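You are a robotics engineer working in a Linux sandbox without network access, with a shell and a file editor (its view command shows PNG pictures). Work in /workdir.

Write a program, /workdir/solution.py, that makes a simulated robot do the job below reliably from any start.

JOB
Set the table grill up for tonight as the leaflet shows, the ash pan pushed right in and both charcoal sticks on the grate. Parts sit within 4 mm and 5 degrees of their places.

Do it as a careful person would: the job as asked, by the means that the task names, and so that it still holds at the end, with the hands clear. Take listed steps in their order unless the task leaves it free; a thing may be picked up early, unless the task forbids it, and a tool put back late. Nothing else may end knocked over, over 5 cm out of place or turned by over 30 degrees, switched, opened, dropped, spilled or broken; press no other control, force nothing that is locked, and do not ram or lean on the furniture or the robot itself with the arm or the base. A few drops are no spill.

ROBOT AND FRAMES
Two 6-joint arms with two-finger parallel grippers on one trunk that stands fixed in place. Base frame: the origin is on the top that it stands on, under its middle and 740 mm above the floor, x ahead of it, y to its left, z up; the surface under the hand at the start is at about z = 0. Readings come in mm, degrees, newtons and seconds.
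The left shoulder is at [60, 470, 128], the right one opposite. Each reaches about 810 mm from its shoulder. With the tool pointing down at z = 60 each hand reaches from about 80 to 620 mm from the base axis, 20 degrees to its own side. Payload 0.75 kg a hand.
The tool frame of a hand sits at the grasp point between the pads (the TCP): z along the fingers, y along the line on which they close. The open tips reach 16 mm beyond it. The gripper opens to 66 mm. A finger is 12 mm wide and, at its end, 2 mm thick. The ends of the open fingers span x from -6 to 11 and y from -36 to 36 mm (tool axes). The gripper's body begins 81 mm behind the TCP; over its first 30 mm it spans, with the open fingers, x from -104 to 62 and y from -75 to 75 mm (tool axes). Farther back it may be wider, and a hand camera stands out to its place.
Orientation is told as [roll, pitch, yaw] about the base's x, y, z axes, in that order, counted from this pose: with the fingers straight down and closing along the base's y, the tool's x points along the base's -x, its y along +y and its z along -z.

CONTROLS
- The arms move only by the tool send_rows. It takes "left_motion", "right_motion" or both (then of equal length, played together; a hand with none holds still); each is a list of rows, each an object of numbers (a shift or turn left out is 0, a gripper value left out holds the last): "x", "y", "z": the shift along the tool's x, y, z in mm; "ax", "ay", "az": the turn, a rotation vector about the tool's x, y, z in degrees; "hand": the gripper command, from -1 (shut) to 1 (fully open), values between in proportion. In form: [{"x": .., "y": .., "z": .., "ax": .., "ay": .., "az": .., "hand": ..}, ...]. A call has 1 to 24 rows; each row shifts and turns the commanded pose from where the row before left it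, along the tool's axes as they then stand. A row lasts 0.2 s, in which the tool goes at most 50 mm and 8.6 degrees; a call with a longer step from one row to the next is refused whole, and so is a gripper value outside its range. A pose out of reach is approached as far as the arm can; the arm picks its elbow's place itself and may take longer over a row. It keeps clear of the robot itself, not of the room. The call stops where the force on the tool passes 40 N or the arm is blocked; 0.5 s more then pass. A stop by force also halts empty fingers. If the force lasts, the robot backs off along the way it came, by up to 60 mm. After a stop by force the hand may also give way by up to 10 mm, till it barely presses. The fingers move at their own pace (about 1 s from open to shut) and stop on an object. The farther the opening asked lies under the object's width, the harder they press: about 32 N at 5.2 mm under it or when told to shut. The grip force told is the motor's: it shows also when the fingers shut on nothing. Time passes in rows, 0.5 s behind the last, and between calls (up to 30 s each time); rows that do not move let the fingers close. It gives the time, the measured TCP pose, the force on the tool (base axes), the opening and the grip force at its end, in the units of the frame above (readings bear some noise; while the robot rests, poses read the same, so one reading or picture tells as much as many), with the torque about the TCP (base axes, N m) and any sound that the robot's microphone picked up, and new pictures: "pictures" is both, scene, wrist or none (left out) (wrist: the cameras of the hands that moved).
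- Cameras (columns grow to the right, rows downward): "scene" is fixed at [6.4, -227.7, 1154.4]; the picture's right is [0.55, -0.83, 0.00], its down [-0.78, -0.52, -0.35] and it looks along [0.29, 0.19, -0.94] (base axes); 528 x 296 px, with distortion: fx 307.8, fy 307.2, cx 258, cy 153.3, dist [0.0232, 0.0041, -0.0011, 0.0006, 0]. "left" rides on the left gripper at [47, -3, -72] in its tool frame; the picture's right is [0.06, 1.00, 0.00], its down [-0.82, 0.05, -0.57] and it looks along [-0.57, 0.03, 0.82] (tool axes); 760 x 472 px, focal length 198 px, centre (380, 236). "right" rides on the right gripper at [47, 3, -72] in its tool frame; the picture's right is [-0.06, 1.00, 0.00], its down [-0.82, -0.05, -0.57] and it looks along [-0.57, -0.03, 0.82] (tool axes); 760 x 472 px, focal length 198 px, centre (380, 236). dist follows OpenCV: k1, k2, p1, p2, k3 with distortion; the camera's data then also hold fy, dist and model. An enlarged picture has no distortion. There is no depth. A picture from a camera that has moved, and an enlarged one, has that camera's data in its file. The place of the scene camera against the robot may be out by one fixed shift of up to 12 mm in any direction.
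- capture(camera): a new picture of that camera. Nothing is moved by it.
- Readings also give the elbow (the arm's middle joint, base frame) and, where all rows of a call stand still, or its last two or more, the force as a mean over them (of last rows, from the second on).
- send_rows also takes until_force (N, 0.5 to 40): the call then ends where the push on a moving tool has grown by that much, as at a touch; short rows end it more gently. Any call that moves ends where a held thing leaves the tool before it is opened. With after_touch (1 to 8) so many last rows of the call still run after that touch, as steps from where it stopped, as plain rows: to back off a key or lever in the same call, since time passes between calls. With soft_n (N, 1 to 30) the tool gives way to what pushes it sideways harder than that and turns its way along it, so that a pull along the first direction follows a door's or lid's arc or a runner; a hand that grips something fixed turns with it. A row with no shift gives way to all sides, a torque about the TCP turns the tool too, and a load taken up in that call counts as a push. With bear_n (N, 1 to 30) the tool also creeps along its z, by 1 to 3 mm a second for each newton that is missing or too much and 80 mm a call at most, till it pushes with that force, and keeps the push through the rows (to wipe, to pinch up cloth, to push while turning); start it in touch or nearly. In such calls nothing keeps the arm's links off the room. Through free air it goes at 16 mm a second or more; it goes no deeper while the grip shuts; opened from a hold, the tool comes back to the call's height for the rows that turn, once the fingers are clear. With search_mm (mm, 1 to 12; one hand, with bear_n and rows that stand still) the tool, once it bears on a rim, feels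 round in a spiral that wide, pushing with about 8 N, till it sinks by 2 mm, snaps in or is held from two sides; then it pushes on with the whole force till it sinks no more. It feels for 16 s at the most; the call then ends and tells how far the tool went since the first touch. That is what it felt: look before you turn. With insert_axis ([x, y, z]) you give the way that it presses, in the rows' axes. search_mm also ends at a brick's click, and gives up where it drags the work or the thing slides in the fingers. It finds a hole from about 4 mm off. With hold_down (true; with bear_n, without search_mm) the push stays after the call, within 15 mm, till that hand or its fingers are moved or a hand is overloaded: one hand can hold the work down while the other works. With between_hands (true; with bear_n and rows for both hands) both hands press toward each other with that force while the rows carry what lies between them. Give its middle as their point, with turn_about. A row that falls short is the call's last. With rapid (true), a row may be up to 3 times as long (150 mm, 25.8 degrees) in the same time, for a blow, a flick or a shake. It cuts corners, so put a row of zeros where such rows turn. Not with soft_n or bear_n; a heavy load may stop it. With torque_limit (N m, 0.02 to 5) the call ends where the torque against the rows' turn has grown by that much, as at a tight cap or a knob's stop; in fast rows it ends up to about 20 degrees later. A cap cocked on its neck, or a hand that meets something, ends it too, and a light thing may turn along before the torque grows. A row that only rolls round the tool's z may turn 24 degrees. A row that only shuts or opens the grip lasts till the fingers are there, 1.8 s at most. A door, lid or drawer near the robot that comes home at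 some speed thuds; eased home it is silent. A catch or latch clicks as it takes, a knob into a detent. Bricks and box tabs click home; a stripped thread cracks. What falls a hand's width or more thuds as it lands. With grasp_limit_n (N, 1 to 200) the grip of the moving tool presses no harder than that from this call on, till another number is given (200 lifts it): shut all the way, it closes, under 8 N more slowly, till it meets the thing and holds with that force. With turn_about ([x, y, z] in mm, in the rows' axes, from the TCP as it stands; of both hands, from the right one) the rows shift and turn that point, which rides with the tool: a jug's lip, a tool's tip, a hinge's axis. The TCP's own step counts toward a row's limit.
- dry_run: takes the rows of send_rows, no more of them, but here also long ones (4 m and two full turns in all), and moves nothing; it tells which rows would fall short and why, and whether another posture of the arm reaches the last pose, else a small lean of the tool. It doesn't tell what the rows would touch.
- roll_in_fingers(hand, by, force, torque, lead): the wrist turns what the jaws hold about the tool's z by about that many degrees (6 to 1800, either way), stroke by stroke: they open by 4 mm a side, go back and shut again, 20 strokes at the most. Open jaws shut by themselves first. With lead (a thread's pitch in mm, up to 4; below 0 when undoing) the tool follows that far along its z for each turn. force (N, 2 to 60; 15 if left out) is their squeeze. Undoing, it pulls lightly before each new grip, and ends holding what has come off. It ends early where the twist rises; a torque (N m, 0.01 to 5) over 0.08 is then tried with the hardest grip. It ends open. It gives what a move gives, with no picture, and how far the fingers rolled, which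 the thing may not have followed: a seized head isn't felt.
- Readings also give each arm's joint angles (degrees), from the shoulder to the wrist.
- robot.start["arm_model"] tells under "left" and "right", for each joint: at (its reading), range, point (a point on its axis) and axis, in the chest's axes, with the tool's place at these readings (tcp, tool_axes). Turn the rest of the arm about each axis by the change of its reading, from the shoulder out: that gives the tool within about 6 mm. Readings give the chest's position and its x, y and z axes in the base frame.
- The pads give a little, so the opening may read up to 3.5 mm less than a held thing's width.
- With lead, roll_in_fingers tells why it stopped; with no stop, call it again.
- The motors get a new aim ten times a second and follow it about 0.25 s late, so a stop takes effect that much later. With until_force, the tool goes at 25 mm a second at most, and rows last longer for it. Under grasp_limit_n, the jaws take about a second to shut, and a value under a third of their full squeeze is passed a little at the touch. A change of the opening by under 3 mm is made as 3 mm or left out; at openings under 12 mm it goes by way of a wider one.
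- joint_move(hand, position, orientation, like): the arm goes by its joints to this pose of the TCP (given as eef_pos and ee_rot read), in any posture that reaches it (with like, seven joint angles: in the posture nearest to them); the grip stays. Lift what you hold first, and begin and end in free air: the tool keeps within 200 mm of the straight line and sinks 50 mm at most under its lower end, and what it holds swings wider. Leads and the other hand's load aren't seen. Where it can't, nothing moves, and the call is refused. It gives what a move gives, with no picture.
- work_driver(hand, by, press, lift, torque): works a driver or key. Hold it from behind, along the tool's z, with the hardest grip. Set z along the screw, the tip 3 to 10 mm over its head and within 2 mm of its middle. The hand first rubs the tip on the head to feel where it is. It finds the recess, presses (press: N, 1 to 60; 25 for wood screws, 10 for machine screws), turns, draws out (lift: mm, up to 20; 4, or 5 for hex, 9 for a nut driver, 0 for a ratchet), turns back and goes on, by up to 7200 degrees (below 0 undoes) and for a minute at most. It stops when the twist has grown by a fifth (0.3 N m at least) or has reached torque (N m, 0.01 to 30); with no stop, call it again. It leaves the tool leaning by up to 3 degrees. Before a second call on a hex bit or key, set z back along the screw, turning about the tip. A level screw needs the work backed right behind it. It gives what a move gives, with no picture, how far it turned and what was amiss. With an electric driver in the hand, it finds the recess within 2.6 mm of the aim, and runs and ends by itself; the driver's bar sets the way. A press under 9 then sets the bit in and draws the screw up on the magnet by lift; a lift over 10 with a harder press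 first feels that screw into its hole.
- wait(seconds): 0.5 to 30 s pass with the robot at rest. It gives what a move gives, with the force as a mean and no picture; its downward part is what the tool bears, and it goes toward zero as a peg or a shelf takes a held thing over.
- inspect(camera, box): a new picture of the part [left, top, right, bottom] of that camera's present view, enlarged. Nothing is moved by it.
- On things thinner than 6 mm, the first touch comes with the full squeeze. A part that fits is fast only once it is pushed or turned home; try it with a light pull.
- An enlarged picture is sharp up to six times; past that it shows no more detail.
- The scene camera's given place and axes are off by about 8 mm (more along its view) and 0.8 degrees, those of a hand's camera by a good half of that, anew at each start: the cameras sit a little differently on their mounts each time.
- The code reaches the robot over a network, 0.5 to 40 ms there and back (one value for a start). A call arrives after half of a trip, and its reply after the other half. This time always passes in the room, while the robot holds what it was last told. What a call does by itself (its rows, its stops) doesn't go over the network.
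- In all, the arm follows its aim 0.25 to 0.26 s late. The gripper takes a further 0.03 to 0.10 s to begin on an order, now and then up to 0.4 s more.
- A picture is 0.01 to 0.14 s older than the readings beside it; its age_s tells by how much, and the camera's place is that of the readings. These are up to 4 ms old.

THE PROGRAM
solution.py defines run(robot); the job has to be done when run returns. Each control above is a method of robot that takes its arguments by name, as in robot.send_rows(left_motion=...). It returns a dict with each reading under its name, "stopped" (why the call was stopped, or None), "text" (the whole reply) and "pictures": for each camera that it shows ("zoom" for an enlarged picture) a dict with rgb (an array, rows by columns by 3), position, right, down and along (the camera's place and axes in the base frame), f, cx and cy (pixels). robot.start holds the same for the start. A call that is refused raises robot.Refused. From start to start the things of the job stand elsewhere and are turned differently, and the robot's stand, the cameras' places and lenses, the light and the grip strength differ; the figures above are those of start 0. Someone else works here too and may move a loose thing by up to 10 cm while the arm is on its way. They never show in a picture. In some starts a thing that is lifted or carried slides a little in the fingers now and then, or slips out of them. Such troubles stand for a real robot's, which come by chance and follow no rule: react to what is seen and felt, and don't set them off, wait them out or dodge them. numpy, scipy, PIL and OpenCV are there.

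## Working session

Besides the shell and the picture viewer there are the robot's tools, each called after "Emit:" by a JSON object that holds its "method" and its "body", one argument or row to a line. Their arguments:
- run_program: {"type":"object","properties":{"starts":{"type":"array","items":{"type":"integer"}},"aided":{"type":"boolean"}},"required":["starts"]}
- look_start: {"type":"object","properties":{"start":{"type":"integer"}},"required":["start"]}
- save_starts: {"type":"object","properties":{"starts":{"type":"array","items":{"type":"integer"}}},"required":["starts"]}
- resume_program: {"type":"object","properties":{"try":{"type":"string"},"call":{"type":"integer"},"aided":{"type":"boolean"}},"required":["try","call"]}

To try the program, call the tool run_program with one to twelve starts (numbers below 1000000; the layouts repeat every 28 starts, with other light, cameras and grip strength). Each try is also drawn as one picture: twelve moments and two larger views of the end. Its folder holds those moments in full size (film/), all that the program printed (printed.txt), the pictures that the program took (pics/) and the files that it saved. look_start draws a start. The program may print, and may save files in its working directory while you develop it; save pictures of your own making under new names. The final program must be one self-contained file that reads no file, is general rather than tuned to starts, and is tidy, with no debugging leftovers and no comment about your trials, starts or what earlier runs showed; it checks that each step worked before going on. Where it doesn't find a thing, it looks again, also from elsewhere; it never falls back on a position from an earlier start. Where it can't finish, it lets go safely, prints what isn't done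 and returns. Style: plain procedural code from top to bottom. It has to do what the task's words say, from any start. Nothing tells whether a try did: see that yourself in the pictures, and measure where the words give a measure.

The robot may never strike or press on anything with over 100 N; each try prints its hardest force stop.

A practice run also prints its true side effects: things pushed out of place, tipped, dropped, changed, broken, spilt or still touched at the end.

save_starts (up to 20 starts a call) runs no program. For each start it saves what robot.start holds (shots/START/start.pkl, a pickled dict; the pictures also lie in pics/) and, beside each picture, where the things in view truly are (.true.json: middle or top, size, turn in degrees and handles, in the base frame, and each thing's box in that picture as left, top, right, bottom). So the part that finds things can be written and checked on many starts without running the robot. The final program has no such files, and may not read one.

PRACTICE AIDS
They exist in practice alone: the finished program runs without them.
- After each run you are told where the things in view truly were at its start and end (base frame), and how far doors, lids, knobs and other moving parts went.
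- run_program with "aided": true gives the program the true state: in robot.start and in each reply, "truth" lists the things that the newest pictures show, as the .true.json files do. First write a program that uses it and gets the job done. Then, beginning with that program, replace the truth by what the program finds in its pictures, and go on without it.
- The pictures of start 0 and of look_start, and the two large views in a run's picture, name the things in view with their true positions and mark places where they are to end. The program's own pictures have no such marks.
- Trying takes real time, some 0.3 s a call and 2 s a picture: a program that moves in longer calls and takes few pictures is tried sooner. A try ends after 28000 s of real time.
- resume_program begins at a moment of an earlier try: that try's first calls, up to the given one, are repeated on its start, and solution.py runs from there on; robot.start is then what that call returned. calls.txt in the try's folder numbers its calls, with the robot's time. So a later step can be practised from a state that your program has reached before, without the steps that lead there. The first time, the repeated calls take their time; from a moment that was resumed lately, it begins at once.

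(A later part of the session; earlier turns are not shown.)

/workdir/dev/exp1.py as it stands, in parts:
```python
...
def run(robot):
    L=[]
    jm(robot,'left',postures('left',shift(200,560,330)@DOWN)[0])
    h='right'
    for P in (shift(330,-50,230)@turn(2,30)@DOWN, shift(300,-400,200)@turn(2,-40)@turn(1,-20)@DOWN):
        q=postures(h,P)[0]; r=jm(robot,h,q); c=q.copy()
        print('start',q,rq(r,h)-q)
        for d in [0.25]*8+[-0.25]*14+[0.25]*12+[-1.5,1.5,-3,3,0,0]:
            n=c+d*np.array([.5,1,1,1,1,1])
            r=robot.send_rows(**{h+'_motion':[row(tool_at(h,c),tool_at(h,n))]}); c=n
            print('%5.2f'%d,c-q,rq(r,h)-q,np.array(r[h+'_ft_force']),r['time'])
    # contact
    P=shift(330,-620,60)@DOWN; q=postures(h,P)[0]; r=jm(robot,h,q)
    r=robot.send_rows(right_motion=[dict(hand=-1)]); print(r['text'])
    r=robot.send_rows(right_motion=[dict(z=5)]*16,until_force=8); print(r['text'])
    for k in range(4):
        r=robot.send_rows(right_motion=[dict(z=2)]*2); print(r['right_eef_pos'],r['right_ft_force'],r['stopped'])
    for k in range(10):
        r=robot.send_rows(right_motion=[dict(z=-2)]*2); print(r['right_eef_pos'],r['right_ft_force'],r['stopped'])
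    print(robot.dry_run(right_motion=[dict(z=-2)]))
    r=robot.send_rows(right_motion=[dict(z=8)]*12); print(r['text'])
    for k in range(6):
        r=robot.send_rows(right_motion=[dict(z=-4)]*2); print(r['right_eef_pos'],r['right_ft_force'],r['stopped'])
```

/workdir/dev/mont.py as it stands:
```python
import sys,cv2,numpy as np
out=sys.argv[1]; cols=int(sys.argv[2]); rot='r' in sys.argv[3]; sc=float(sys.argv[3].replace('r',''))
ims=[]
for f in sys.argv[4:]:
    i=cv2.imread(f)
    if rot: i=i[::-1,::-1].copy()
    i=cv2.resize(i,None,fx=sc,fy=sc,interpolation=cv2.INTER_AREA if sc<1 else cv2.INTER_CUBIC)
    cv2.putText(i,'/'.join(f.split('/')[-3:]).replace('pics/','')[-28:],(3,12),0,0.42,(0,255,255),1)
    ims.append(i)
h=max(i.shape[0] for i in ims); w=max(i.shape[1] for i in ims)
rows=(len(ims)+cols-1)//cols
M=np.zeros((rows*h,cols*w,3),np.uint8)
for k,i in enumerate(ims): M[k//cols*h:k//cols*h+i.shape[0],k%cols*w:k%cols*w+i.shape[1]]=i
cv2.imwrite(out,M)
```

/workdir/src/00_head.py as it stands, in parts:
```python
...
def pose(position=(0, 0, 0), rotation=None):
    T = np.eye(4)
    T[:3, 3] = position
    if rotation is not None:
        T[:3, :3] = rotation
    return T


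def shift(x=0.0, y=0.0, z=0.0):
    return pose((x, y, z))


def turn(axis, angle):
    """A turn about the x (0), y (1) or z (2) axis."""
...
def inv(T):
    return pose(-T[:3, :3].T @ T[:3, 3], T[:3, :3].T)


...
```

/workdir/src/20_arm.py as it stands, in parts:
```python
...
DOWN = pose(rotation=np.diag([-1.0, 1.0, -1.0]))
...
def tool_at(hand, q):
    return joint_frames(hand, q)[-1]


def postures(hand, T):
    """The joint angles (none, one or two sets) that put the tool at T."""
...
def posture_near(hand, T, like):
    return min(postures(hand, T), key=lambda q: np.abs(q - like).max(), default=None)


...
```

Emit:
{"method": "run_program", "body": {
  "starts": [10],
  "aided": true
}}

```text
start 10: the program crashed; ended at 30 s after 39 calls; force stops 0; side effects: none; picture: runs/009_start10/film.png
truly, at the start (base frame, mm): table grill body middle [344.0, 89.0, 73.0], turned -86.0 degrees; ash pan middle [190.0, -228.0, 17.0], turned -89.0 degrees; fire grate middle [352.0, 437.0, 20.0], turned 168.0 degrees; charcoal stick middle [163.0, -32.0, 16.0], turned -78.0 degrees; steel rail middle [304.0, -214.0, 7.0], turned -83.0 degrees; charcoal stick middle [62.0, -121.0, 16.0], turned 15.0 degrees; steel rail middle [416.0, -175.0, 7.0], turned -92.0 degrees; wind guard middle [532.0, -113.0, 30.0], turned -75.0 degrees; grill rack middle [114.0, 206.0, 12.0], turned -83.0 degrees; leaflet middle [579.0, 480.0, 133.0], turned -90.0 degrees
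truly, at the end (base frame, mm): table grill body middle [344.0, 89.0, 73.0], turned -86.0 degrees; ash pan middle [190.0, -228.0, 17.0], turned -89.0 degrees; fire grate middle [352.0, 437.0, 20.0], turned 168.0 degrees; charcoal stick middle [163.0, -32.0, 16.0], turned -78.0 degrees; steel rail middle [304.0, -214.0, 7.0], turned -83.0 degrees; charcoal stick middle [62.0, -121.0, 16.0], turned 15.0 degrees; steel rail middle [416.0, -175.0, 7.0], turned -92.0 degrees; wind guard middle [532.0, -113.0, 30.0], turned -75.0 degrees; grill rack middle [114.0, 206.0, 12.0], turned -83.0 degrees
.04  1.76  0.29 -0.2   0.04 -0.16] [ 5.5  8.4 -0.5] 16.2
-0.25 [-0.25 -0.5  -0.5  -0.5  -0.5  -0.5 ] [-0.06  1.56  0.29 -0.3  -0.36 -0.46] [ 3.6  5.5 -2.5] 16.9
-0.25 [-0.38 -0.75 -0.75 -0.75 -0.75 -0.75] [-0.36  1.26 -0.11 -0.4  -0.66 -0.76] [ 1.9  2.3 -4. ] 17.6
-0.25 [-0.5 -1.  -1.  -1.  -1.  -1. ] [-0.36  1.16 -1.11 -0.8  -0.56 -0.86] [ 7.8 13.   2.9] 18.3
-0.25 [-0.62 -1.25 -1.25 -1.25 -1.25 -1.25] [-0.46  0.86 -1.21 -1.1  -0.86 -0.96] [5.3 8.9 0.8] 19.0
-0.25 [-0.75 -1.5  -1.5  -1.5  -1.5  -1.5 ] [-0.56  0.66 -1.31 -1.4  -1.16 -1.16] [ 7.5 11.5  2.1] 19.8
 0.25 [-0.62 -1.25 -1.25 -1.25 -1.25 -1.25] [-0.56  0.36 -0.61 -1.3  -1.46 -1.16] [3.8 6.7 0.3] 20.5
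 0.25 [-0.5 -1.  -1.  -1.  -1.  -1. ] [-0.56  0.36 -0.31 -1.   -1.26 -1.16] [10.5 15.7  6.2] 21.2
 0.25 [-0.38 -0.75 -0.75 -0.75 -0.75 -0.75] [-0.46  0.36  0.19 -0.9  -0.96 -1.06] [5.9 9.8 2.7] 22.0
 0.25 [-0.25 -0.5  -0.5  -0.5  -0.5  -0.5 ] [-0.46  0.36  0.19 -0.5  -0.36 -0.96] [-5.3 -9.  -6.2] 22.7
 0.25 [-0.12 -0.25 -0.25 -0.25 -0.25 -0.25] [-0.06  0.36  0.19 -0.5  -0.46 -0.66] [1.7 3.6 2.2] 23.5
 0.25 [0. 0. 0. 0. 0. 0.] [-0.06  0.46  0.19 -0.1   0.14 -0.16] [-5.5 -8.1 -3.8] 24.2
 0.25 [0.12 0.25 0.25 0.25 0.25 0.25] [0.04 0.66 0.39 0.1  0.14 0.14] [-4.9 -7.1 -2.5] 24.9
 0.25 [0.25 0.5  0.5  0.5  0.5  0.5 ] [0.24 1.26 0.29 0.3  0.84 0.34] [ -9.5 -15.1  -7.6] 25.6
 0.25 [0.38 0.75 0.75 0.75 0.75 0.75] [0.24 1.56 0.29 0.6  1.04 0.54] [-0.6 -1.3  1.1] 26.3
 0.25 [0.5 1.  1.  1.  1.  1. ] [0.24 1.86 0.49 0.9  1.54 0.54] [ -6.4 -10.5  -4.8] 27.1
 0.25 [0.62 1.25 1.25 1.25 1.25 1.25] [0.54 1.86 1.29 1.2  1.24 1.04] [-3.8 -7.3 -1.8] 28.0
 0.25 [0.75 1.5  1.5  1.5  1.5  1.5 ] [0.74 2.16 1.29 1.3  1.64 1.14] [-0.7 -0.9  1.3] 28.7
-1.50 [0. 0. 0. 0. 0. 0.] [0.04 2.06 0.49 0.1  0.24 0.24] [ 7.7 12.2  1.3] 29.5
 1.50 [0.75 1.5  1.5  1.5  1.5  1.5 ] [0.54 1.86 2.09 1.4  0.94 1.04] [1.6 3.7 3. ] 30.2
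Traceback (most recent call last):
  File "solution.py", line 181, in run
    r=robot.send_rows(**{h+'_motion':[row(tool_at(h,c),tool_at(h,n))]}); c=n
Refused: row 1 steps farther than a row can; nothing moved
```

```bash
cd /workdir && head -24 runs/009_start10/printed.txt; sed -i 's/\[-1.5,1.5,-3,3,0,0\]/[-1.5,1.5,-2,2,0,0,0,0]/' dev/exp1.py; cat src/00_head.py src/20_arm.py dev/exp1.py > solution.py
```

```text
start [ 57.26  32.14  42.51   0.   105.36  27.26] [-0.06  1.96  0.29  0.   -0.06  0.34]
 0.25 [0.12 0.25 0.25 0.25 0.25 0.25] [-0.06  1.76  0.69  0.2   0.04  0.14] [5.5 7.2 1. ] 3.9
 0.25 [0.25 0.5  0.5  0.5  0.5  0.5 ] [0.04 1.76 0.69 0.2  0.44 0.34] [4.9 6.8 1.4] 4.7
 0.25 [0.38 0.75 0.75 0.75 0.75 0.75] [0.14 1.76 0.99 0.7  0.64 0.54] [6.2 9.1 4.4] 5.5
 0.25 [0.5 1.  1.  1.  1.  1. ] [0.24 1.76 1.09 0.8  0.94 0.84] [0.6 0.9 1.4] 6.2
 0.25 [0.62 1.25 1.25 1.25 1.25 1.25] [0.34 2.26 0.79 1.2  1.94 1.04] [-3.1 -7.1 -2.4] 7.1
 0.25 [0.75 1.5  1.5  1.5  1.5  1.5 ] [0.54 2.36 1.29 1.4  1.74 1.34] [3.4 4.7 4.2] 7.8
 0.25 [0.88 1.75 1.75 1.75 1.75 1.75] [0.74 2.36 2.09 1.7  1.64 1.44] [ -6.5 -10.8  -3.4] 8.7
 0.25 [1. 2. 2. 2. 2. 2.] [0.84 2.46 1.99 1.8  1.94 1.44] [-2.8 -4.6  0.6] 9.4
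-0.25 [0.88 1.75 1.75 1.75 1.75 1.75] [0.84 2.56 1.99 1.8  2.04 1.44] [-0.9 -1.7  0.2] 10.1
-0.25 [0.75 1.5  1.5  1.5  1.5  1.5 ] [0.84 2.56 1.79 1.8  1.84 1.44] [-7.6 -9.9 -5.3] 10.8
-0.25 [0.62 1.25 1.25 1.25 1.25 1.25] [0.74 2.56 1.19 1.3  1.74 1.14] [-3.1 -4.3 -2.2] 11.6
-0.25 [0.5 1.  1.  1.  1.  1. ] [0.64 2.56 1.59 1.   0.74 0.94] [2.4 7.6 0.5] 12.5
-0.25 [0.38 0.75 0.75 0.75 0.75 0.75] [0.44 2.46 0.79 0.8  0.94 0.74] [-3.8 -4.  -5.5] 13.2
-0.25 [0.25 0.5  0.5  0.5  0.5  0.5 ] [0.34 2.46 0.69 0.5  1.04 0.64] [ 0.   0.3 -4.9] 13.9
-0.25 [0.12 0.25 0.25 0.25 0.25 0.25] [0.24 2.46 0.29 0.2  0.74 0.44] [ 5.6 10.4  0.5] 14.6
-0.25 [0. 0. 0. 0. 0. 0.] [0.04 2.06 0.29 0.2  0.24 0.24] [ 1.9  4.1 -3.1] 15.3
-0.25 [-0.12 -0.25 -0.25 -0.25 -0.25 -0.25] [ 0.04  1.76  0.29 -0.2   0.04 -0.16] [ 5.5  8.4 -0.5] 16.2
-0.25 [-0.25 -0.5  -0.5  -0.5  -0.5  -0.5 ] [-0.06  1.56  0.29 -0.3  -0.36 -0.46] [ 3.6  5.5 -2.5] 16.9
-0.25 [-0.38 -0.75 -0.75 -0.75 -0.75 -0.75] [-0.36  1.26 -0.11 -0.4  -0.66 -0.76] [ 1.9  2.3 -4. ] 17.6
-0.25 [-0.5 -1.  -1.  -1.  -1.  -1. ] [-0.36  1.16 -1.11 -0.8  -0.56 -0.86] [ 7.8 13.   2.9] 18.3
-0.25 [-0.62 -1.25 -1.25 -1.25 -1.25 -1.25] [-0.46  0.86 -1.21 -1.1  -0.86 -0.96] [5.3 8.9 0.8] 19.0
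-0.25 [-0.75 -1.5  -1.5  -1.5  -1.5  -1.5 ] [-0.56  0.66 -1.31 -1.4  -1.16 -1.16] [ 7.5 11.5  2.1] 19.8
 0.25 [-0.62 -1.25 -1.25 -1.25 -1.25 -1.25] [-0.56  0.36 -0.61 -1.3  -1.46 -1.16] [3.8 6.7 0.3] 20.5
```

Emit:
{"method": "run_program", "body": {
  "starts": [10],
  "aided": true
}}

```text
start 10: the program ran to its end; ended at 94 s after 112 calls; force stops 2, the hardest at 49 N; side effects: none; picture: runs/010_start10/film.png
truly, at the start (base frame, mm): table grill body middle [344.0, 89.0, 73.0], turned -86.0 degrees; ash pan middle [190.0, -228.0, 17.0], turned -89.0 degrees; fire grate middle [352.0, 437.0, 20.0], turned 168.0 degrees; charcoal stick middle [163.0, -32.0, 16.0], turned -78.0 degrees; steel rail middle [304.0, -214.0, 7.0], turned -83.0 degrees; charcoal stick middle [62.0, -121.0, 16.0], turned 15.0 degrees; steel rail middle [416.0, -175.0, 7.0], turned -92.0 degrees; wind guard middle [532.0, -113.0, 30.0], turned -75.0 degrees; grill rack middle [114.0, 206.0, 12.0], turned -83.0 degrees; leaflet middle [579.0, 480.0, 133.0], turned -90.0 degrees
truly, at the end (base frame, mm): table grill body middle [344.0, 89.0, 73.0], turned -86.0 degrees; ash pan middle [190.0, -228.0, 17.0], turned -89.0 degrees; fire grate middle [352.0, 437.0, 20.0], turned 168.0 degrees; charcoal stick middle [163.0, -32.0, 16.0], turned -78.0 degrees; steel rail middle [304.0, -214.0, 7.0], turned -83.0 degrees; charcoal stick middle [62.0, -121.0, 16.0], turned 15.0 degrees; steel rail middle [416.0, -175.0, 7.0], turned -92.0 degrees; wind guard middle [532.0, -113.0, 30.0], turned -75.0 degrees; grill rack middle [114.0, 206.0, 12.0], turned -83.0 degrees
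uth': [{'name': 'table grill body', 'centre': [344.0, 89.0, 73.0], 'size': [250.0, 150.0, 146.0], 'yaw': -86.0, 'tilt': 0, 'foot_top_z': [0.0, 146.0]}, {'name': 'ash pan', 'centre': [190.0, -228.0, 17.0], 'size': [120.0, 149.0, 34.0], 'yaw': -89.0, 'tilt': 0, 'foot_top_z': [0.0, 34.0]}, {'name': 'fire grate', 'centre': [352.0, 437.0, 20.0], 'size': [200.0, 100.0, 40.0], 'yaw': 168.0, 'tilt': 0, 'foot_top_z': [0.0, 40.0]}, {'name': 'charcoal stick', 'centre': [163.0, -32.0, 16.0], 'size': [36.0, 80.0, 31.0], 'yaw': -78.0, 'tilt': 0, 'foot_top_z': [0.0, 31.0]}, {'name': 'steel rail', 'centre': [304.0, -214.0, 7.0], 'size': [232.0, 14.0, 14.0], 'yaw': -83.0, 'tilt': 0, 'foot_top_z': [0.0, 14.0]}, {'name': 'charcoal stick', 'centre': [62.0, -121.0, 16.0], 'size': [36.0, 80.0, 31.0], 'yaw': 15.0, 'tilt': 0, 'foot_top_z': [0.0, 31.0]}, {'name': 'steel rail', 'centre': [416.0, -175.0, 7.0], 'size': [232.0, 14.0, 14.0], 'yaw': -92.0, 'tilt': 0, 'foot_top_z': [0.0, 14.0]}, {'name': 'wind guard', 'centre': [532.0, -113.0, 30.0], 'size': [247.0, 60.0, 60.0], 'yaw': -75.0, 'tilt': 0, 'foot_top_z': [0.0, 60.0]}, {'name': 'grill rack', 'centre': [114.0, 206.0, 12.0], 'size': [197.0, 183.0, 24.0], 'yaw': -83.0, 'tilt': 0, 'foot_top_z': [0.0, 24.0]}], 'pictures': {}}
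time: 88.5
left_eef_pos: [200.5, 560.1, 327.7]
left_ee_rot: [-0.2, 0.4, -0.1]
left_ft_force: [0.7, -0.9, -0.1]
left_ft_torque: [0.02, 0.01, -0.02]
left_gripper_width: 65.9
left_gripper_force: 0.0
left_joint angles: [-32.7, -32.1, 0.0, 99.9, 0.0, 112.7, -32.9]
left_elbow: [-31.9, 410.9, 414.0]
right_eef_pos: [329.6, -619.4, 16.1]
right_ee_rot: [-0.6, -0.5, -0.1]
right_ft_force: [-1.9, 1.5, 3.9]
right_ft_torque: [-0.07, -0.24, -0.01]
right_gripper_width: 0.0
right_gripper_force: 0.1
right_joint angles: [-28.8, 5.3, 0.0, 127.9, -0.4, 46.1, -28.5]
right_elbow: [136.0, -511.9, 420.9]
right joints allow a turn about the tool's z of: [200.0, -140.0]
chest position: [0.0, -0.2, 128.0]
chest axes: [[1.0, 0.0, 0.0001], [0.0, 1.0, -0.0002], [-0.0001, 0.0002, 1.0]]
stops so far: 2, the hardest at 49 N
stopped in row 9 (right hand): the force on the tool passed its limit at 46 N (the readings are from after the stop); the commanded pose is now the measured one
[326.7, -617.8, 17.0] [2.2, -0.2, -6.7] None
[326.5, -617.4, 25.8] [1.3, 0.3, -6.6] None
[327.4, -618.0, 33.7] [1.5, 0.2, -6.6] None
[327.1, -618.0, 40.5] [1.2, 0.3, -7.2] None
[326.4, -617.7, 49.6] [1.3, 0.0, -7.0] None
[326.0, -617.8, 58.0] [2.7, -0.3, -6.9] None
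```

```bash
cd /workdir && sed -n '36,78p' runs/010_start10/printed.txt | cut -c1-150; sed -n '86,200p' runs/010_start10/printed.txt | grep -v '^left\|^chest\|truth' | cut -c1-260 | head -60
```

```text
-1.50 [0. 0. 0. 0. 0. 0.] [0.14 2.16 0.89 0.   0.24 0.14] [ 3.5  5.5 -2.2] 28.9
 1.50 [0.75 1.5  1.5  1.5  1.5  1.5 ] [0.44 2.06 1.99 1.5  1.04 1.14] [4.  5.1 2.9] 29.6
-2.00 [-0.25 -0.5  -0.5  -0.5  -0.5  -0.5 ] [-0.36  1.16  0.99 -0.2  -0.36 -0.46] [ 3.5  4.3 -2.7] 30.4
 2.00 [0.75 1.5  1.5  1.5  1.5  1.5 ] [0.44 1.26 2.39 1.4  1.14 1.14] [-0.1  0.2  2.4] 31.1
 0.00 [0.75 1.5  1.5  1.5  1.5  1.5 ] [0.44 1.26 2.49 1.4  1.24 1.14] [-0.5  0.2  3.4] 31.8
 0.00 [0.75 1.5  1.5  1.5  1.5  1.5 ] [0.44 1.26 2.49 1.4  1.24 1.14] [-0.2 -0.3  1.6] 32.5
 0.00 [0.75 1.5  1.5  1.5  1.5  1.5 ] [0.44 1.26 2.59 1.4  1.24 1.14] [ 0.5 -0.8  2.6] 33.2
 0.00 [0.75 1.5  1.5  1.5  1.5  1.5 ] [0.44 1.26 2.59 1.4  1.24 1.14] [-0.4 -1.7  2.5] 34.0
start [ 31.26 -26.06 122.94 -19.4   77.2   74.61] [ 0.04  0.66  0.06  0.6   0.2  -0.71]
 0.25 [0.12 0.25 0.25 0.25 0.25 0.25] [0.14 0.66 0.36 0.2  0.2  0.09] [4.4 1.4 2.4] 36.9
 0.25 [0.25 0.5  0.5  0.5  0.5  0.5 ] [0.14 0.66 0.86 0.6  0.2  0.39] [3.2 1.  2.2] 37.6
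 0.25 [0.38 0.75 0.75 0.75 0.75 0.75] [0.14 0.66 1.06 0.7  0.5  0.39] [ 2.1 -1.1  1.8] 38.4
 0.25 [0.5 1.  1.  1.  1.  1. ] [0.44 1.06 1.06 1.   0.9  0.89] [ 1.1 -0.1  3.4] 39.2
 0.25 [0.62 1.25 1.25 1.25 1.25 1.25] [0.44 1.06 1.36 1.3  1.   0.99] [1.6 0.  2.5] 39.9
 0.25 [0.75 1.5  1.5  1.5  1.5  1.5 ] [0.74 1.36 1.66 1.5  1.4  1.69] [ 0.3 -0.4  2.7] 40.6
 0.25 [0.88 1.75 1.75 1.75 1.75 1.75] [0.74 1.66 1.86 1.9  1.6  1.59] [0.1 1.  1.3] 41.3
 0.25 [1. 2. 2. 2. 2. 2.] [1.04 1.76 2.06 2.   2.1  1.79] [ 1.1 -0.7  2.6] 42.0
-0.25 [0.88 1.75 1.75 1.75 1.75 1.75] [1.04 1.96 2.16 2.   2.1  1.79] [-2.3 -1.6 -1.3] 42.8
-0.25 [0.75 1.5  1.5  1.5  1.5  1.5 ] [1.04 1.96 2.06 1.7  1.7  1.79] [-2.3  0.  -1.2] 43.5
-0.25 [0.62 1.25 1.25 1.25 1.25 1.25] [1.04 1.96 1.76 1.5  1.7  1.79] [-2.3 -1.1 -4.5] 44.2
-0.25 [0.5 1.  1.  1.  1.  1. ] [0.84 1.56 1.76 1.3  1.3  1.19] [ 0.8  2.1 -2.3] 44.9
-0.25 [0.38 0.75 0.75 0.75 0.75 0.75] [0.54 1.16 1.56 1.3  0.9  0.59] [ 1.8  1.8 -2.7] 45.6
-0.25 [0.25 0.5  0.5  0.5  0.5  0.5 ] [0.54 1.16 1.26 0.7  0.8  0.69] [-1.1 -1.4 -3.2] 46.4
-0.25 [0.12 0.25 0.25 0.25 0.25 0.25] [0.34 1.06 0.96 0.6  0.5  0.59] [-0.1  0.7 -3.4] 47.1
-0.25 [0. 0. 0. 0. 0. 0.] [0.34 1.06 0.56 0.1  0.3  0.29] [ 1.6  2.4 -2.8] 47.8
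-0.25 [-0.12 -0.25 -0.25 -0.25 -0.25 -0.25] [ 0.04  0.76  0.36  0.1   0.1  -0.01] [-0.2  1.2 -4.1] 48.5
-0.25 [-0.25 -0.5  -0.5  -0.5  -0.5  -0.5 ] [-0.26  0.46  0.06 -0.1  -0.1  -0.71] [ 1.6  1.6 -2.4] 49.3
-0.25 [-0.38 -0.75 -0.75 -0.75 -0.75 -0.75] [-0.16  0.36 -0.14 -0.5  -0.5  -0.81] [ 0.   0.5 -3.6] 50.1
-0.25 [-0.5 -1.  -1.  -1.  -1.  -1. ] [-0.46  0.06 -0.44 -0.7  -0.7  -0.91] [ 2.8  1.1 -3. ] 50.8
-0.25 [-0.62 -1.25 -1.25 -1.25 -1.25 -1.25] [-0.46 -0.04 -0.84 -0.9  -0.9  -1.21] [-0.1  1.3 -4.5] 51.5
-0.25 [-0.75 -1.5  -1.5  -1.5  -1.5  -1.5 ] [-0.46 -0.64 -0.94 -1.2  -1.3  -1.21] [ 1.9  2.2 -2.6] 52.2
 0.25 [-0.62 -1.25 -1.25 -1.25 -1.25 -1.25] [-0.56 -0.64 -0.94 -1.   -1.3  -1.31] [ 0.   1.  -3.1] 52.9
 0.25 [-0.5 -1.  -1.  -1.  -1.  -1. ] [-0.46 -0.64 -0.94 -1.1  -1.   -0.81] [ 1.7 -0.8  0.4] 53.7
 0.25 [-0.38 -0.75 -0.75 -0.75 -0.75 -0.75] [-0.46 -0.44 -0.84 -0.7  -0.8  -1.01] [-0.8  0.8  1.6] 54.4
 0.25 [-0.25 -0.5  -0.5  -0.5  -0.5  -0.5 ] [-0.36 -0.14 -0.64 -0.5  -0.6  -0.51] [ 0.9 -1.1  2.8] 55.1
 0.25 [-0.12 -0.25 -0.25 -0.25 -0.25 -0.25] [-0.26 -0.04 -0.34 -0.2  -0.5  -0.41] [ 0.4 -1.5  2.6] 55.8
 0.25 [0. 0. 0. 0. 0. 0.] [-0.26  0.26 -0.14 -0.   -0.5  -0.41] [ 1.5 -0.4  3.4] 56.5
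 0.25 [0.12 0.25 0.25 0.25 0.25 0.25] [-0.26  0.46  0.26  0.4  -0.3  -0.01] [ 0.7 -0.8  2.3] 57.3
 0.25 [0.25 0.5  0.5  0.5  0.5  0.5 ] [-0.06  0.76  0.66  0.6  -0.    0.19] [ 0.9 -0.1  2. ] 58.0
 0.25 [0.38 0.75 0.75 0.75 0.75 0.75] [0.04 0.96 0.76 1.   0.4  0.59] [ 1.6 -0.6  3.2] 58.7
 0.25 [0.5 1.  1.  1.  1.  1. ] [0.44 1.06 1.16 1.   0.7  0.79] [ 1.2 -0.3  2.5] 59.4
 0.25 [0.62 1.25 1.25 1.25 1.25 1.25] [0.44 1.16 1.36 1.3  1.   0.99] [1.3 0.2 3.2] 60.1
 0.25 [0.75 1.5  1.5  1.5  1.5  1.5 ] [0.44 1.36 1.56 1.7  1.2  0.99] [-0.8 -0.2  1.2] 60.9
 0.00 [0.75 1.5  1.5  1.5  1.5  1.5 ] [1.24 1.46 1.86 1.6  1.6  1.99] [-1.1 -0.2  1. ] 67.0
time: 70.6
right_eef_pos: [326.6, -618.1, 56.6]
right_ee_rot: [0.3, 0.7, -0.2]
right_ft_force: [-6.2, 2.9, -0.6]
right_mean force: [-5.71, 2.98, 0.3]
right_ft_torque: [-0.06, -0.19, -0.01]
right_gripper_width: 0.0
right_gripper_force: 23.6
right_joint angles: [-29.0, 0.3, 0.0, 124.5, -0.1, 55.9, -28.8]
right_elbow: [114.0, -499.9, 427.9]
right joints allow a turn about the tool's z of: [200.0, -140.0]
time: 73.3
right_eef_pos: [328.0, -618.7, 16.2]
right_ee_rot: [0.3, 0.6, -0.2]
right_ft_force: [-4.1, 0.8, 0.3]
right_ft_torque: [-0.1, -0.22, -0.01]
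right_gripper_width: 0.0
right_gripper_force: 24.3
right_joint angles: [-29.0, 5.8, 0.0, 127.2, -0.1, 47.7, -28.7]
right_elbow: [138.0, -513.1, 419.9]
right joints allow a turn about the tool's z of: [200.0, -140.0]
stopped in row 11 (right hand): the force on the tool changed by as much as was asked; the commanded pose now lies on the row's line, as far along as the tool got
[328.3, -618.8, 16.1] [-1.0, 0.5, 9.8] None
[328.4, -618.8, 15.6] [-4.5, 2.0, 23.7] None
[328.4, -618.8, 15.3] [-9.0, 4.6, 38.8] None
[328.3, -618.7, 16.0] [-2.8, -0.2, 3.4] stopped in row 2 (right hand): the force on the tool passed its limit at 49 N (the readings are from after the stop); the commanded pose is now the measured one
[326.2, -618.1, 16.2] [-1.4, 0.3, -4.2] None
[326.1, -617.6, 18.2] [1.6, -0.2, -6.9] None
[326.0, -617.4, 21.1] [1.6, -0.4, -6.6] None
[325.7, -617.3, 25.7] [1.5, -0.6, -7.5] None
[325.8, -617.2, 29.7] [0.9, -0.4, -6.9] None
[325.8, -617.7, 32.5] [1.6, -0.2, -6.9] None
[325.6, -617.5, 36.0] [1.3, -0.3, -7.2] None
[325.2, -617.4, 41.7] [0.9, 0.0, -6.4] None
[325.5, -617.6, 46.0] [1.4, -0.7, -6.9] None
[326.0, -617.6, 49.3] [0.4, -0.1, -6.8] None
time: 88.5
right_eef_pos: [329.6, -619.4, 16.1]
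right_ee_rot: [-0.6, -0.5, -0.1]
right_ft_force: [-1.9, 1.5, 3.9]
right_ft_torque: [-0.07, -0.24, -0.01]
right_gripper_width: 0.0
right_gripper_force: 0.1
right_joint angles: [-28.8, 5.3, 0.0, 127.9, -0.4, 46.1, -28.5]
right_elbow: [136.0, -511.9, 420.9]
right joints allow a turn about the tool's z of: [200.0, -140.0]
stops so far: 2, the hardest at 49 N
stopped in row 9 (right hand): the force on the tool passed its limit at 46 N (the readings are from after the stop); the commanded pose is now the measured one
[326.7, -617.8, 17.0] [2.2, -0.2, -6.7] None
[326.5, -617.4, 25.8] [1.3, 0.3, -6.6] None
[327.4, -618.0, 33.7] [1.5, 0.2, -6.6] None
[327.1, -618.0, 40.5] [1.2, 0.3, -7.2] None
[326.4, -617.7, 49.6] [1.3, 0.0, -7.0] None
[326.0, -617.8, 58.0] [2.7, -0.3, -6.9] None
```

```bash
cd /workdir && paste <(head -12 runs/009_start10/printed.txt | cut -d']' -f2) <(head -12 runs/010_start10/printed.txt | cut -d']' -f2)
cat > dev/exp2.py <<'E'
import pickle
np.set_printoptions(precision=1,suppress=True,linewidth=170)
def rq(r,h): return np.delete(r[h+'_joint angles'],2)
def rp(r,h): return pose(r[h+'_eef_pos'],Rotation.from_euler('xyz',r[h+'_ee_rot'],degrees=True).as_matrix())@DOWN
def jm(robot,h,q):
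    T=tool_at(h,q)
    return robot.joint_move(hand=h,position=T[:3,3].tolist(),orientation=Rotation.from_matrix((T@DOWN)[:3,:3]).as_euler('xyz',degrees=True).tolist(),like=np.insert(q,2,0).tolist())
def row(A,B):
    D=inv(A)@B
    return dict(zip(('x','y','z','ax','ay','az'),np.r_[D[:3,3],Rotation.from_matrix(D[:3,:3]).as_rotvec(degrees=True)].tolist()))
def run(robot):
    L=[]
    jm(robot,'left',postures('left',shift(200,560,330)@DOWN)[0])
    h='right'
    P=shift(330,-50,230)@turn(2,57)@DOWN
    q=postures(h,P)[0]; r=jm(robot,h,q); C=P
    def go(d,n=1,**kw):
        nonlocal C
        rows=[]
        for k in range(n):
            N=C@shift(*(np.array(d)/n)); rows.append(row(C,N)); C=N
        r=robot.send_rows(**{h+'_motion':rows},**kw)
        e=inv(P)@rp(r,h)
        print(d,n,(inv(P)@C)[:3,3],e[:3,3],Rotation.from_matrix(e[:3,:3]).as_rotvec(degrees=True),np.round(rq(r,h)-posture_near(h,C,q),1),r['time'])
    for k in range(3): go((0,0,0))
    for k in range(8): go((0,0,1))
    for k in range(6): go((0,.5,0))
    for k in range(8): go((0,-.5,0))
    for k in range(6): go((1,0,0))
    for k in range(8): go((-1,0,0))
    for k in range(4): go((0,0,3),6)
    for k in range(4): go((0,0,3),1,until_force=20)
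    for k in range(4): go((0,0,0.01),1)
    for k in range(3): go((0,0,0),10)
    for k in range(3):
        r=robot.wait(seconds=1); print((inv(P)@rp(r,h))[:3,3])
E
cat src/00_head.py src/20_arm.py dev/exp2.py > solution.py
```

```text
 [-0.06  1.96  0.29  0.   -0.06  0.34	 [-0.06  2.06 -0.11  0.    0.24  0.14
 [-0.06  1.76  0.69  0.2   0.04  0.14	 [-0.06  1.96  0.79  0.1   0.14  0.14
 [0.04 1.76 0.69 0.2  0.44 0.34	 [0.04 1.96 0.79 0.3  0.54 0.34
 [0.14 1.76 0.99 0.7  0.64 0.54	 [0.14 1.96 0.79 0.8  1.14 0.54
 [0.24 1.76 1.09 0.8  0.94 0.84	 [0.24 1.96 0.99 0.8  1.04 0.74
 [0.34 2.26 0.79 1.2  1.94 1.04	 [0.44 1.96 1.09 1.2  1.24 1.04
 [0.54 2.36 1.29 1.4  1.74 1.34	 [0.74 1.96 1.59 1.3  1.34 1.34
 [0.74 2.36 2.09 1.7  1.64 1.44	 [0.74 2.46 1.59 1.7  1.94 1.34
 [0.84 2.46 1.99 1.8  1.94 1.44	 [0.84 2.56 2.09 1.9  2.04 1.94
 [0.84 2.56 1.99 1.8  2.04 1.44	 [0.84 2.66 1.79 1.9  2.24 1.64
 [0.84 2.56 1.79 1.8  1.84 1.44	 [0.84 2.76 1.89 1.6  1.34 1.44
 [0.74 2.56 1.19 1.3  1.74 1.14	 [0.74 2.66 1.79 1.4  1.14 1.14
```

Emit:
{"method": "run_program", "body": {
  "starts": [10],
  "aided": true
}}

```text
start 10: the program ran to its end; ended at 57 s after 59 calls; force stops 0; side effects: none; picture: runs/011_start10/film.png
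truly, at the start (base frame, mm): table grill body middle [344.0, 89.0, 73.0], turned -86.0 degrees; ash pan middle [190.0, -228.0, 17.0], turned -89.0 degrees; fire grate middle [352.0, 437.0, 20.0], turned 168.0 degrees; charcoal stick middle [163.0, -32.0, 16.0], turned -78.0 degrees; steel rail middle [304.0, -214.0, 7.0], turned -83.0 degrees; charcoal stick middle [62.0, -121.0, 16.0], turned 15.0 degrees; steel rail middle [416.0, -175.0, 7.0], turned -92.0 degrees; wind guard middle [532.0, -113.0, 30.0], turned -75.0 degrees; grill rack middle [114.0, 206.0, 12.0], turned -83.0 degrees; leaflet middle [579.0, 480.0, 133.0], turned -90.0 degrees
truly, at the end (base frame, mm): table grill body middle [344.0, 89.0, 73.0], turned -86.0 degrees; ash pan middle [190.0, -228.0, 17.0], turned -89.0 degrees; fire grate middle [352.0, 437.0, 20.0], turned 168.0 degrees; charcoal stick middle [163.0, -32.0, 16.0], turned -78.0 degrees; steel rail middle [304.0, -214.0, 7.0], turned -83.0 degrees; charcoal stick middle [62.0, -121.0, 16.0], turned 15.0 degrees; steel rail middle [416.0, -175.0, 7.0], turned -92.0 degrees; wind guard middle [532.0, -113.0, 30.0], turned -75.0 degrees; grill rack middle [114.0, 206.0, 12.0], turned -83.0 degrees
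1.  8.] [ 0.8  0.9 25.4] [0.2 2.3 0.1] [ 0.2  2.4 -0.7 -0.1  0.7  0.3] 24.6
(1, 0, 0) 1 [ 5. -1.  8.] [ 1.8  0.9 25.1] [0.2 2.3 0.1] [ 0.2  2.4 -0.8 -0.1  0.7  0.3] 25.3
(1, 0, 0) 1 [ 6. -1.  8.] [ 3.6  0.8 25.2] [0.2 2.3 0.1] [ 0.2  2.2 -0.5 -0.1  0.5  0.2] 26.1
(-1, 0, 0) 1 [ 5. -1.  8.] [ 3.6  0.6 25.1] [0.2 2.3 0.1] [ 0.2  1.9  0.1 -0.1  0.3  0.2] 26.8
(-1, 0, 0) 1 [ 4. -1.  8.] [ 2.9  0.3 23.5] [0.2 2.  0.1] [ 0.2  1.6  0.4 -0.1  0.1  0.2] 27.5
(-1, 0, 0) 1 [ 3. -1.  8.] [ 2.1  0.2 21. ] [0.1 1.7 0.1] [ 0.2  1.3  0.4 -0.1  0.1  0.2] 28.2
(-1, 0, 0) 1 [ 2. -1.  8.] [ 2.   0.2 20.1] [0.1 1.6 0.1] [ 0.2  1.   0.7 -0.1 -0.   0.2] 28.9
(-1, 0, 0) 1 [ 1. -1.  8.] [ 1.8  0.2 18.2] [0.1 1.4 0.1] [ 0.2  0.7  0.9 -0.1 -0.2  0.2] 29.6
(-1, 0, 0) 1 [ 0. -1.  8.] [ 1.   0.2 15.7] [0.1 1.1 0.1] [ 0.1  0.4  0.8 -0.1 -0.1  0.2] 30.4
(-1, 0, 0) 1 [-1. -1.  8.] [ 1.   0.1 14.9] [0.1 1.1 0.1] [ 0.2  0.1  1.2 -0.1 -0.1  0.3] 31.1
(-1, 0, 0) 1 [-2. -1.  8.] [-1.5 -0.2 14.7] [0.1 1.  0.1] [ 0.2  0.5  0.6 -0.1  0.   0.2] 31.8
(0, 0, 3) 6 [-2. -1. 11.] [-2.2 -0.4 17.4] [0.1 1.  0.1] [ 0.2  0.8 -0.  -0.1  0.4  0.2] 33.5
(0, 0, 3) 6 [-2. -1. 14.] [-2.6 -0.3 22.7] [0.2 1.2 0.1] [ 0.2  1.  -0.1 -0.1  0.3  0.2] 35.2
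(0, 0, 3) 6 [-2. -1. 17.] [-2.6 -0.2 28.1] [0.2 1.6 0.1] [ 0.2  1.2  0.1 -0.1  0.3  0.2] 37.0
(0, 0, 3) 6 [-2. -1. 20.] [-3.  -0.6 30.8] [0.2 1.6 0.1] [ 0.2  1.4 -0.3 -0.1  0.5  0.2] 38.7
(0, 0, 3) 1 [-2. -1. 23.] [-2.9 -0.5 38.2] [0.2 2.  0.1] [ 0.2  1.6  0.2 -0.1  0.2  0.2] 39.4
(0, 0, 3) 1 [-2. -1. 26.] [-3.2 -0.5 39.9] [0.2 2.  0.1] [ 0.2  1.8 -0.2 -0.1  0.6  0.2] 40.1
(0, 0, 3) 1 [-2. -1. 29.] [-2.7 -0.4 45.4] [0.2 2.2 0.1] [ 0.2  1.9 -0.  -0.1  0.4  0.2] 40.9
(0, 0, 3) 1 [-2. -1. 32.] [-2.8 -0.4 49.6] [0.2 2.4 0.1] [ 0.2  2.   0.1 -0.2  0.4  0.2] 41.6
(0, 0, 0.01) 1 [-2. -1. 32.] [-2.8 -0.4 49.5] [0.2 2.3 0.1] [ 0.2  2.   0.1 -0.2  0.3  0.2] 42.3
(0, 0, 0.01) 1 [-2. -1. 32.] [-2.7 -0.5 49.4] [0.2 2.3 0.1] [ 0.2  1.9  0.1 -0.2  0.3  0.2] 43.0
(0, 0, 0.01) 1 [-2. -1. 32.] [-2.7 -0.5 49.3] [0.2 2.3 0.1] [ 0.2  1.9  0.  -0.2  0.3  0.2] 43.7
(0, 0, 0.01) 1 [-2. -1. 32.] [-2.6 -0.6 49.2] [0.2 2.3 0.1] [ 0.2  1.9  0.  -0.2  0.3  0.2] 44.5
(0, 0, 0) 10 [-2. -1. 32.] [-2.6 -0.8 48.8] [0.2 2.3 0.2] [ 0.2  1.8  0.1 -0.2  0.3  0.2] 47.0
(0, 0, 0) 10 [-2. -1. 32.] [-2.4 -0.9 48.4] [0.2 2.2 0.2] [ 0.1  1.7  0.1 -0.2  0.3  0.2] 49.5
(0, 0, 0) 10 [-2. -1. 32.] [-2.3 -0.6 47.9] [0.2 2.2 0.2] [ 0.1  1.7  0.2 -0.2  0.3  0.2] 52.0
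[-2.3 -0.6 47.7]
[-2.2 -0.7 47.5]
[-2.  -0.6 47.2]
```

```bash
cd /workdir && head -31 runs/011_start10/printed.txt
```

```text
(0, 0, 0) 1 [0. 0. 0.] [-2.6 -1.3 18.4] [0.1 2.4 0.5] [-0.1  2.2 -0.  -0.1  0.3  0.3] 4.2
(0, 0, 0) 1 [0. 0. 0.] [-2.5 -1.3 18.3] [0.1 2.4 0.5] [-0.1  2.2 -0.  -0.1  0.3  0.3] 5.0
(0, 0, 0) 1 [0. 0. 0.] [-2.5 -1.3 18.2] [0.1 2.3 0.5] [-0.1  2.1 -0.  -0.1  0.3  0.3] 5.7
(0, 0, 1) 1 [0. 0. 1.] [-2.7 -1.2 18.3] [0.1 2.2 0.4] [-0.1  2.2 -0.3 -0.1  0.4  0.2] 6.4
(0, 0, 1) 1 [0. 0. 2.] [-2.8 -0.9 20.7] [0.1 2.4 0.4] [-0.1  2.2 -0.2 -0.1  0.4  0.2] 7.1
(0, 0, 1) 1 [0. 0. 3.] [-2.6 -0.9 20.6] [0.1 2.4 0.4] [-0.1  2.3 -0.5 -0.1  0.6  0.2] 7.8
(0, 0, 1) 1 [0. 0. 4.] [-2.9 -0.8 22.3] [0.1 2.4 0.3] [-0.1  2.3 -0.5 -0.1  0.5  0.2] 8.6
(0, 0, 1) 1 [0. 0. 5.] [-3.1 -0.9 22.9] [0.1 2.3 0.3] [-0.1  2.4 -0.6 -0.1  0.6  0.2] 9.3
(0, 0, 1) 1 [0. 0. 6.] [-2.8 -0.8 24.3] [0.1 2.4 0.3] [-0.1  2.4 -0.4 -0.1  0.4  0.2] 10.0
(0, 0, 1) 1 [0. 0. 7.] [-3.3 -0.7 25.6] [0.1 2.3 0.3] [-0.1  2.4 -0.4 -0.1  0.5  0.2] 10.7
(0, 0, 1) 1 [0. 0. 8.] [-2.7 -0.9 26.6] [0.1 2.4 0.3] [-0.1  2.3 -0.4 -0.1  0.4  0.1] 11.4
(0, 0.5, 0) 1 [0.  0.5 8. ] [-2.8 -0.8 26.6] [0.1 2.3 0.3] [-0.1  2.2 -0.3 -0.1  0.4  0.1] 12.2
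(0, 0.5, 0) 1 [-0.  1.  8.] [-2.5 -0.9 27.1] [0.1 2.4 0.3] [-0.2  2.2 -0.2 -0.1  0.3  0. ] 12.9
(0, 0.5, 0) 1 [-0.   1.5  8. ] [-2.3 -0.9 26.6] [0.1 2.4 0.3] [-0.2  2.1 -0.1 -0.1  0.3 -0. ] 13.6
(0, 0.5, 0) 1 [0. 2. 8.] [-1.9 -0.5 26.2] [0.1 2.4 0.3] [-0.2  2.   0.1 -0.1  0.3 -0.1] 14.3
(0, 0.5, 0) 1 [0.  2.5 8. ] [-1.7 -0.4 26.1] [0.1 2.4 0.2] [-0.3  2.   0.1 -0.1  0.3 -0.2] 15.1
(0, 0.5, 0) 1 [0. 3. 8.] [-1.1  1.8 26.6] [0.1 2.4 0.1] [-0.1  1.8  0.4 -0.1  0.1 -0. ] 16.0
(0, -0.5, 0) 1 [0.  2.5 8. ] [-1.1  1.8 26.4] [0.1 2.4 0.1] [-0.1  1.8  0.4 -0.1  0.1  0. ] 16.7
(0, -0.5, 0) 1 [0. 2. 8.] [-1.   1.9 26.1] [0.1 2.4 0.1] [ 0.   1.8  0.4 -0.1  0.2  0.1] 17.4
(0, -0.5, 0) 1 [-0.   1.5  8. ] [-1.3  1.5 23.9] [0.1 2.2 0.1] [ 0.1  1.7  0.  -0.1  0.4  0.2] 18.1
(0, -0.5, 0) 1 [-0.  1.  8.] [-1.4  1.6 23.7] [0.1 2.2 0.1] [ 0.1  1.7  0.  -0.1  0.4  0.2] 18.9
(0, -0.5, 0) 1 [0.  0.5 8. ] [-1.4  1.6 23.6] [0.1 2.1 0.1] [ 0.2  1.7  0.  -0.1  0.4  0.3] 19.6
(0, -0.5, 0) 1 [0. 0. 8.] [-1.3  1.5 23.5] [0.1 2.1 0.1] [ 0.2  1.7  0.  -0.1  0.4  0.2] 20.3
(0, -0.5, 0) 1 [ 0.  -0.5  8. ] [-1.2  1.4 23.4] [0.1 2.1 0.1] [ 0.3  1.8  0.  -0.1  0.3  0.3] 21.0
(0, -0.5, 0) 1 [ 0. -1.  8.] [-1.2  1.4 23.4] [0.1 2.1 0.1] [ 0.3  1.8  0.  -0.1  0.3  0.3] 21.7
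(1, 0, 0) 1 [ 1. -1.  8.] [-0.5  1.  26.4] [0.1 2.4 0.1] [ 0.2  1.9  0.5 -0.1  0.1  0.3] 22.4
(1, 0, 0) 1 [ 2. -1.  8.] [-0.4  1.1 26.1] [0.2 2.4 0.1] [ 0.2  2.1 -0.1 -0.1  0.4  0.3] 23.2
(1, 0, 0) 1 [ 3. -1.  8.] [ 0.7  1.  25.1] [0.2 2.3 0.1] [ 0.2  2.2 -0.4 -0.1  0.6  0.3] 23.9
(1, 0, 0) 1 [ 4. -1.  8.] [ 0.8  0.9 25.4] [0.2 2.3 0.1] [ 0.2  2.4 -0.7 -0.1  0.7  0.3] 24.6
(1, 0, 0) 1 [ 5. -1.  8.] [ 1.8  0.9 25.1] [0.2 2.3 0.1] [ 0.2  2.4 -0.8 -0.1  0.7  0.3] 25.3
(1, 0, 0) 1 [ 6. -1.  8.] [ 3.6  0.8 25.2] [0.2 2.3 0.1] [ 0.2  2.2 -0.5 -0.1  0.5  0.2] 26.1
```

```bash
cd /workdir && ls runs/011_start10/film | head -20; python3 dev/mont.py /tmp/m.png 2 1.4 shots/9/pics/*scene*.png shots/14/pics/*scene*.png shots/22/pics/*scene*.png shots/26/pics/*scene*.png shots/8/pics/*scene*.png shots/5/pics/*scene*.png; cat shots/5/pics/*scene*.true.json | python3 -c "
import json,sys
d=json.load(sys.stdin); print([x for x in (d if isinstance(d,list) else d.get('things',d)) if 'leaf' in str(x)])"
```

```text
00_0s.png
01_6s.png
02_11s.png
03_16s.png
04_21s.png
05_26s.png
06_31s.png
07_37s.png
08_42s.png
09_49s.png
10_55s.png
11_57s.png
[{'name': 'leaflet', 'centre': [629.0, 330.0, 133.0], 'size': [420.0, 193.0, 265.0], 'yaw': -90.0, 'tilt': 0, 'foot_top_z': [0.0, 265.0], 'box': [-1, 68, 207, 265]}]
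```

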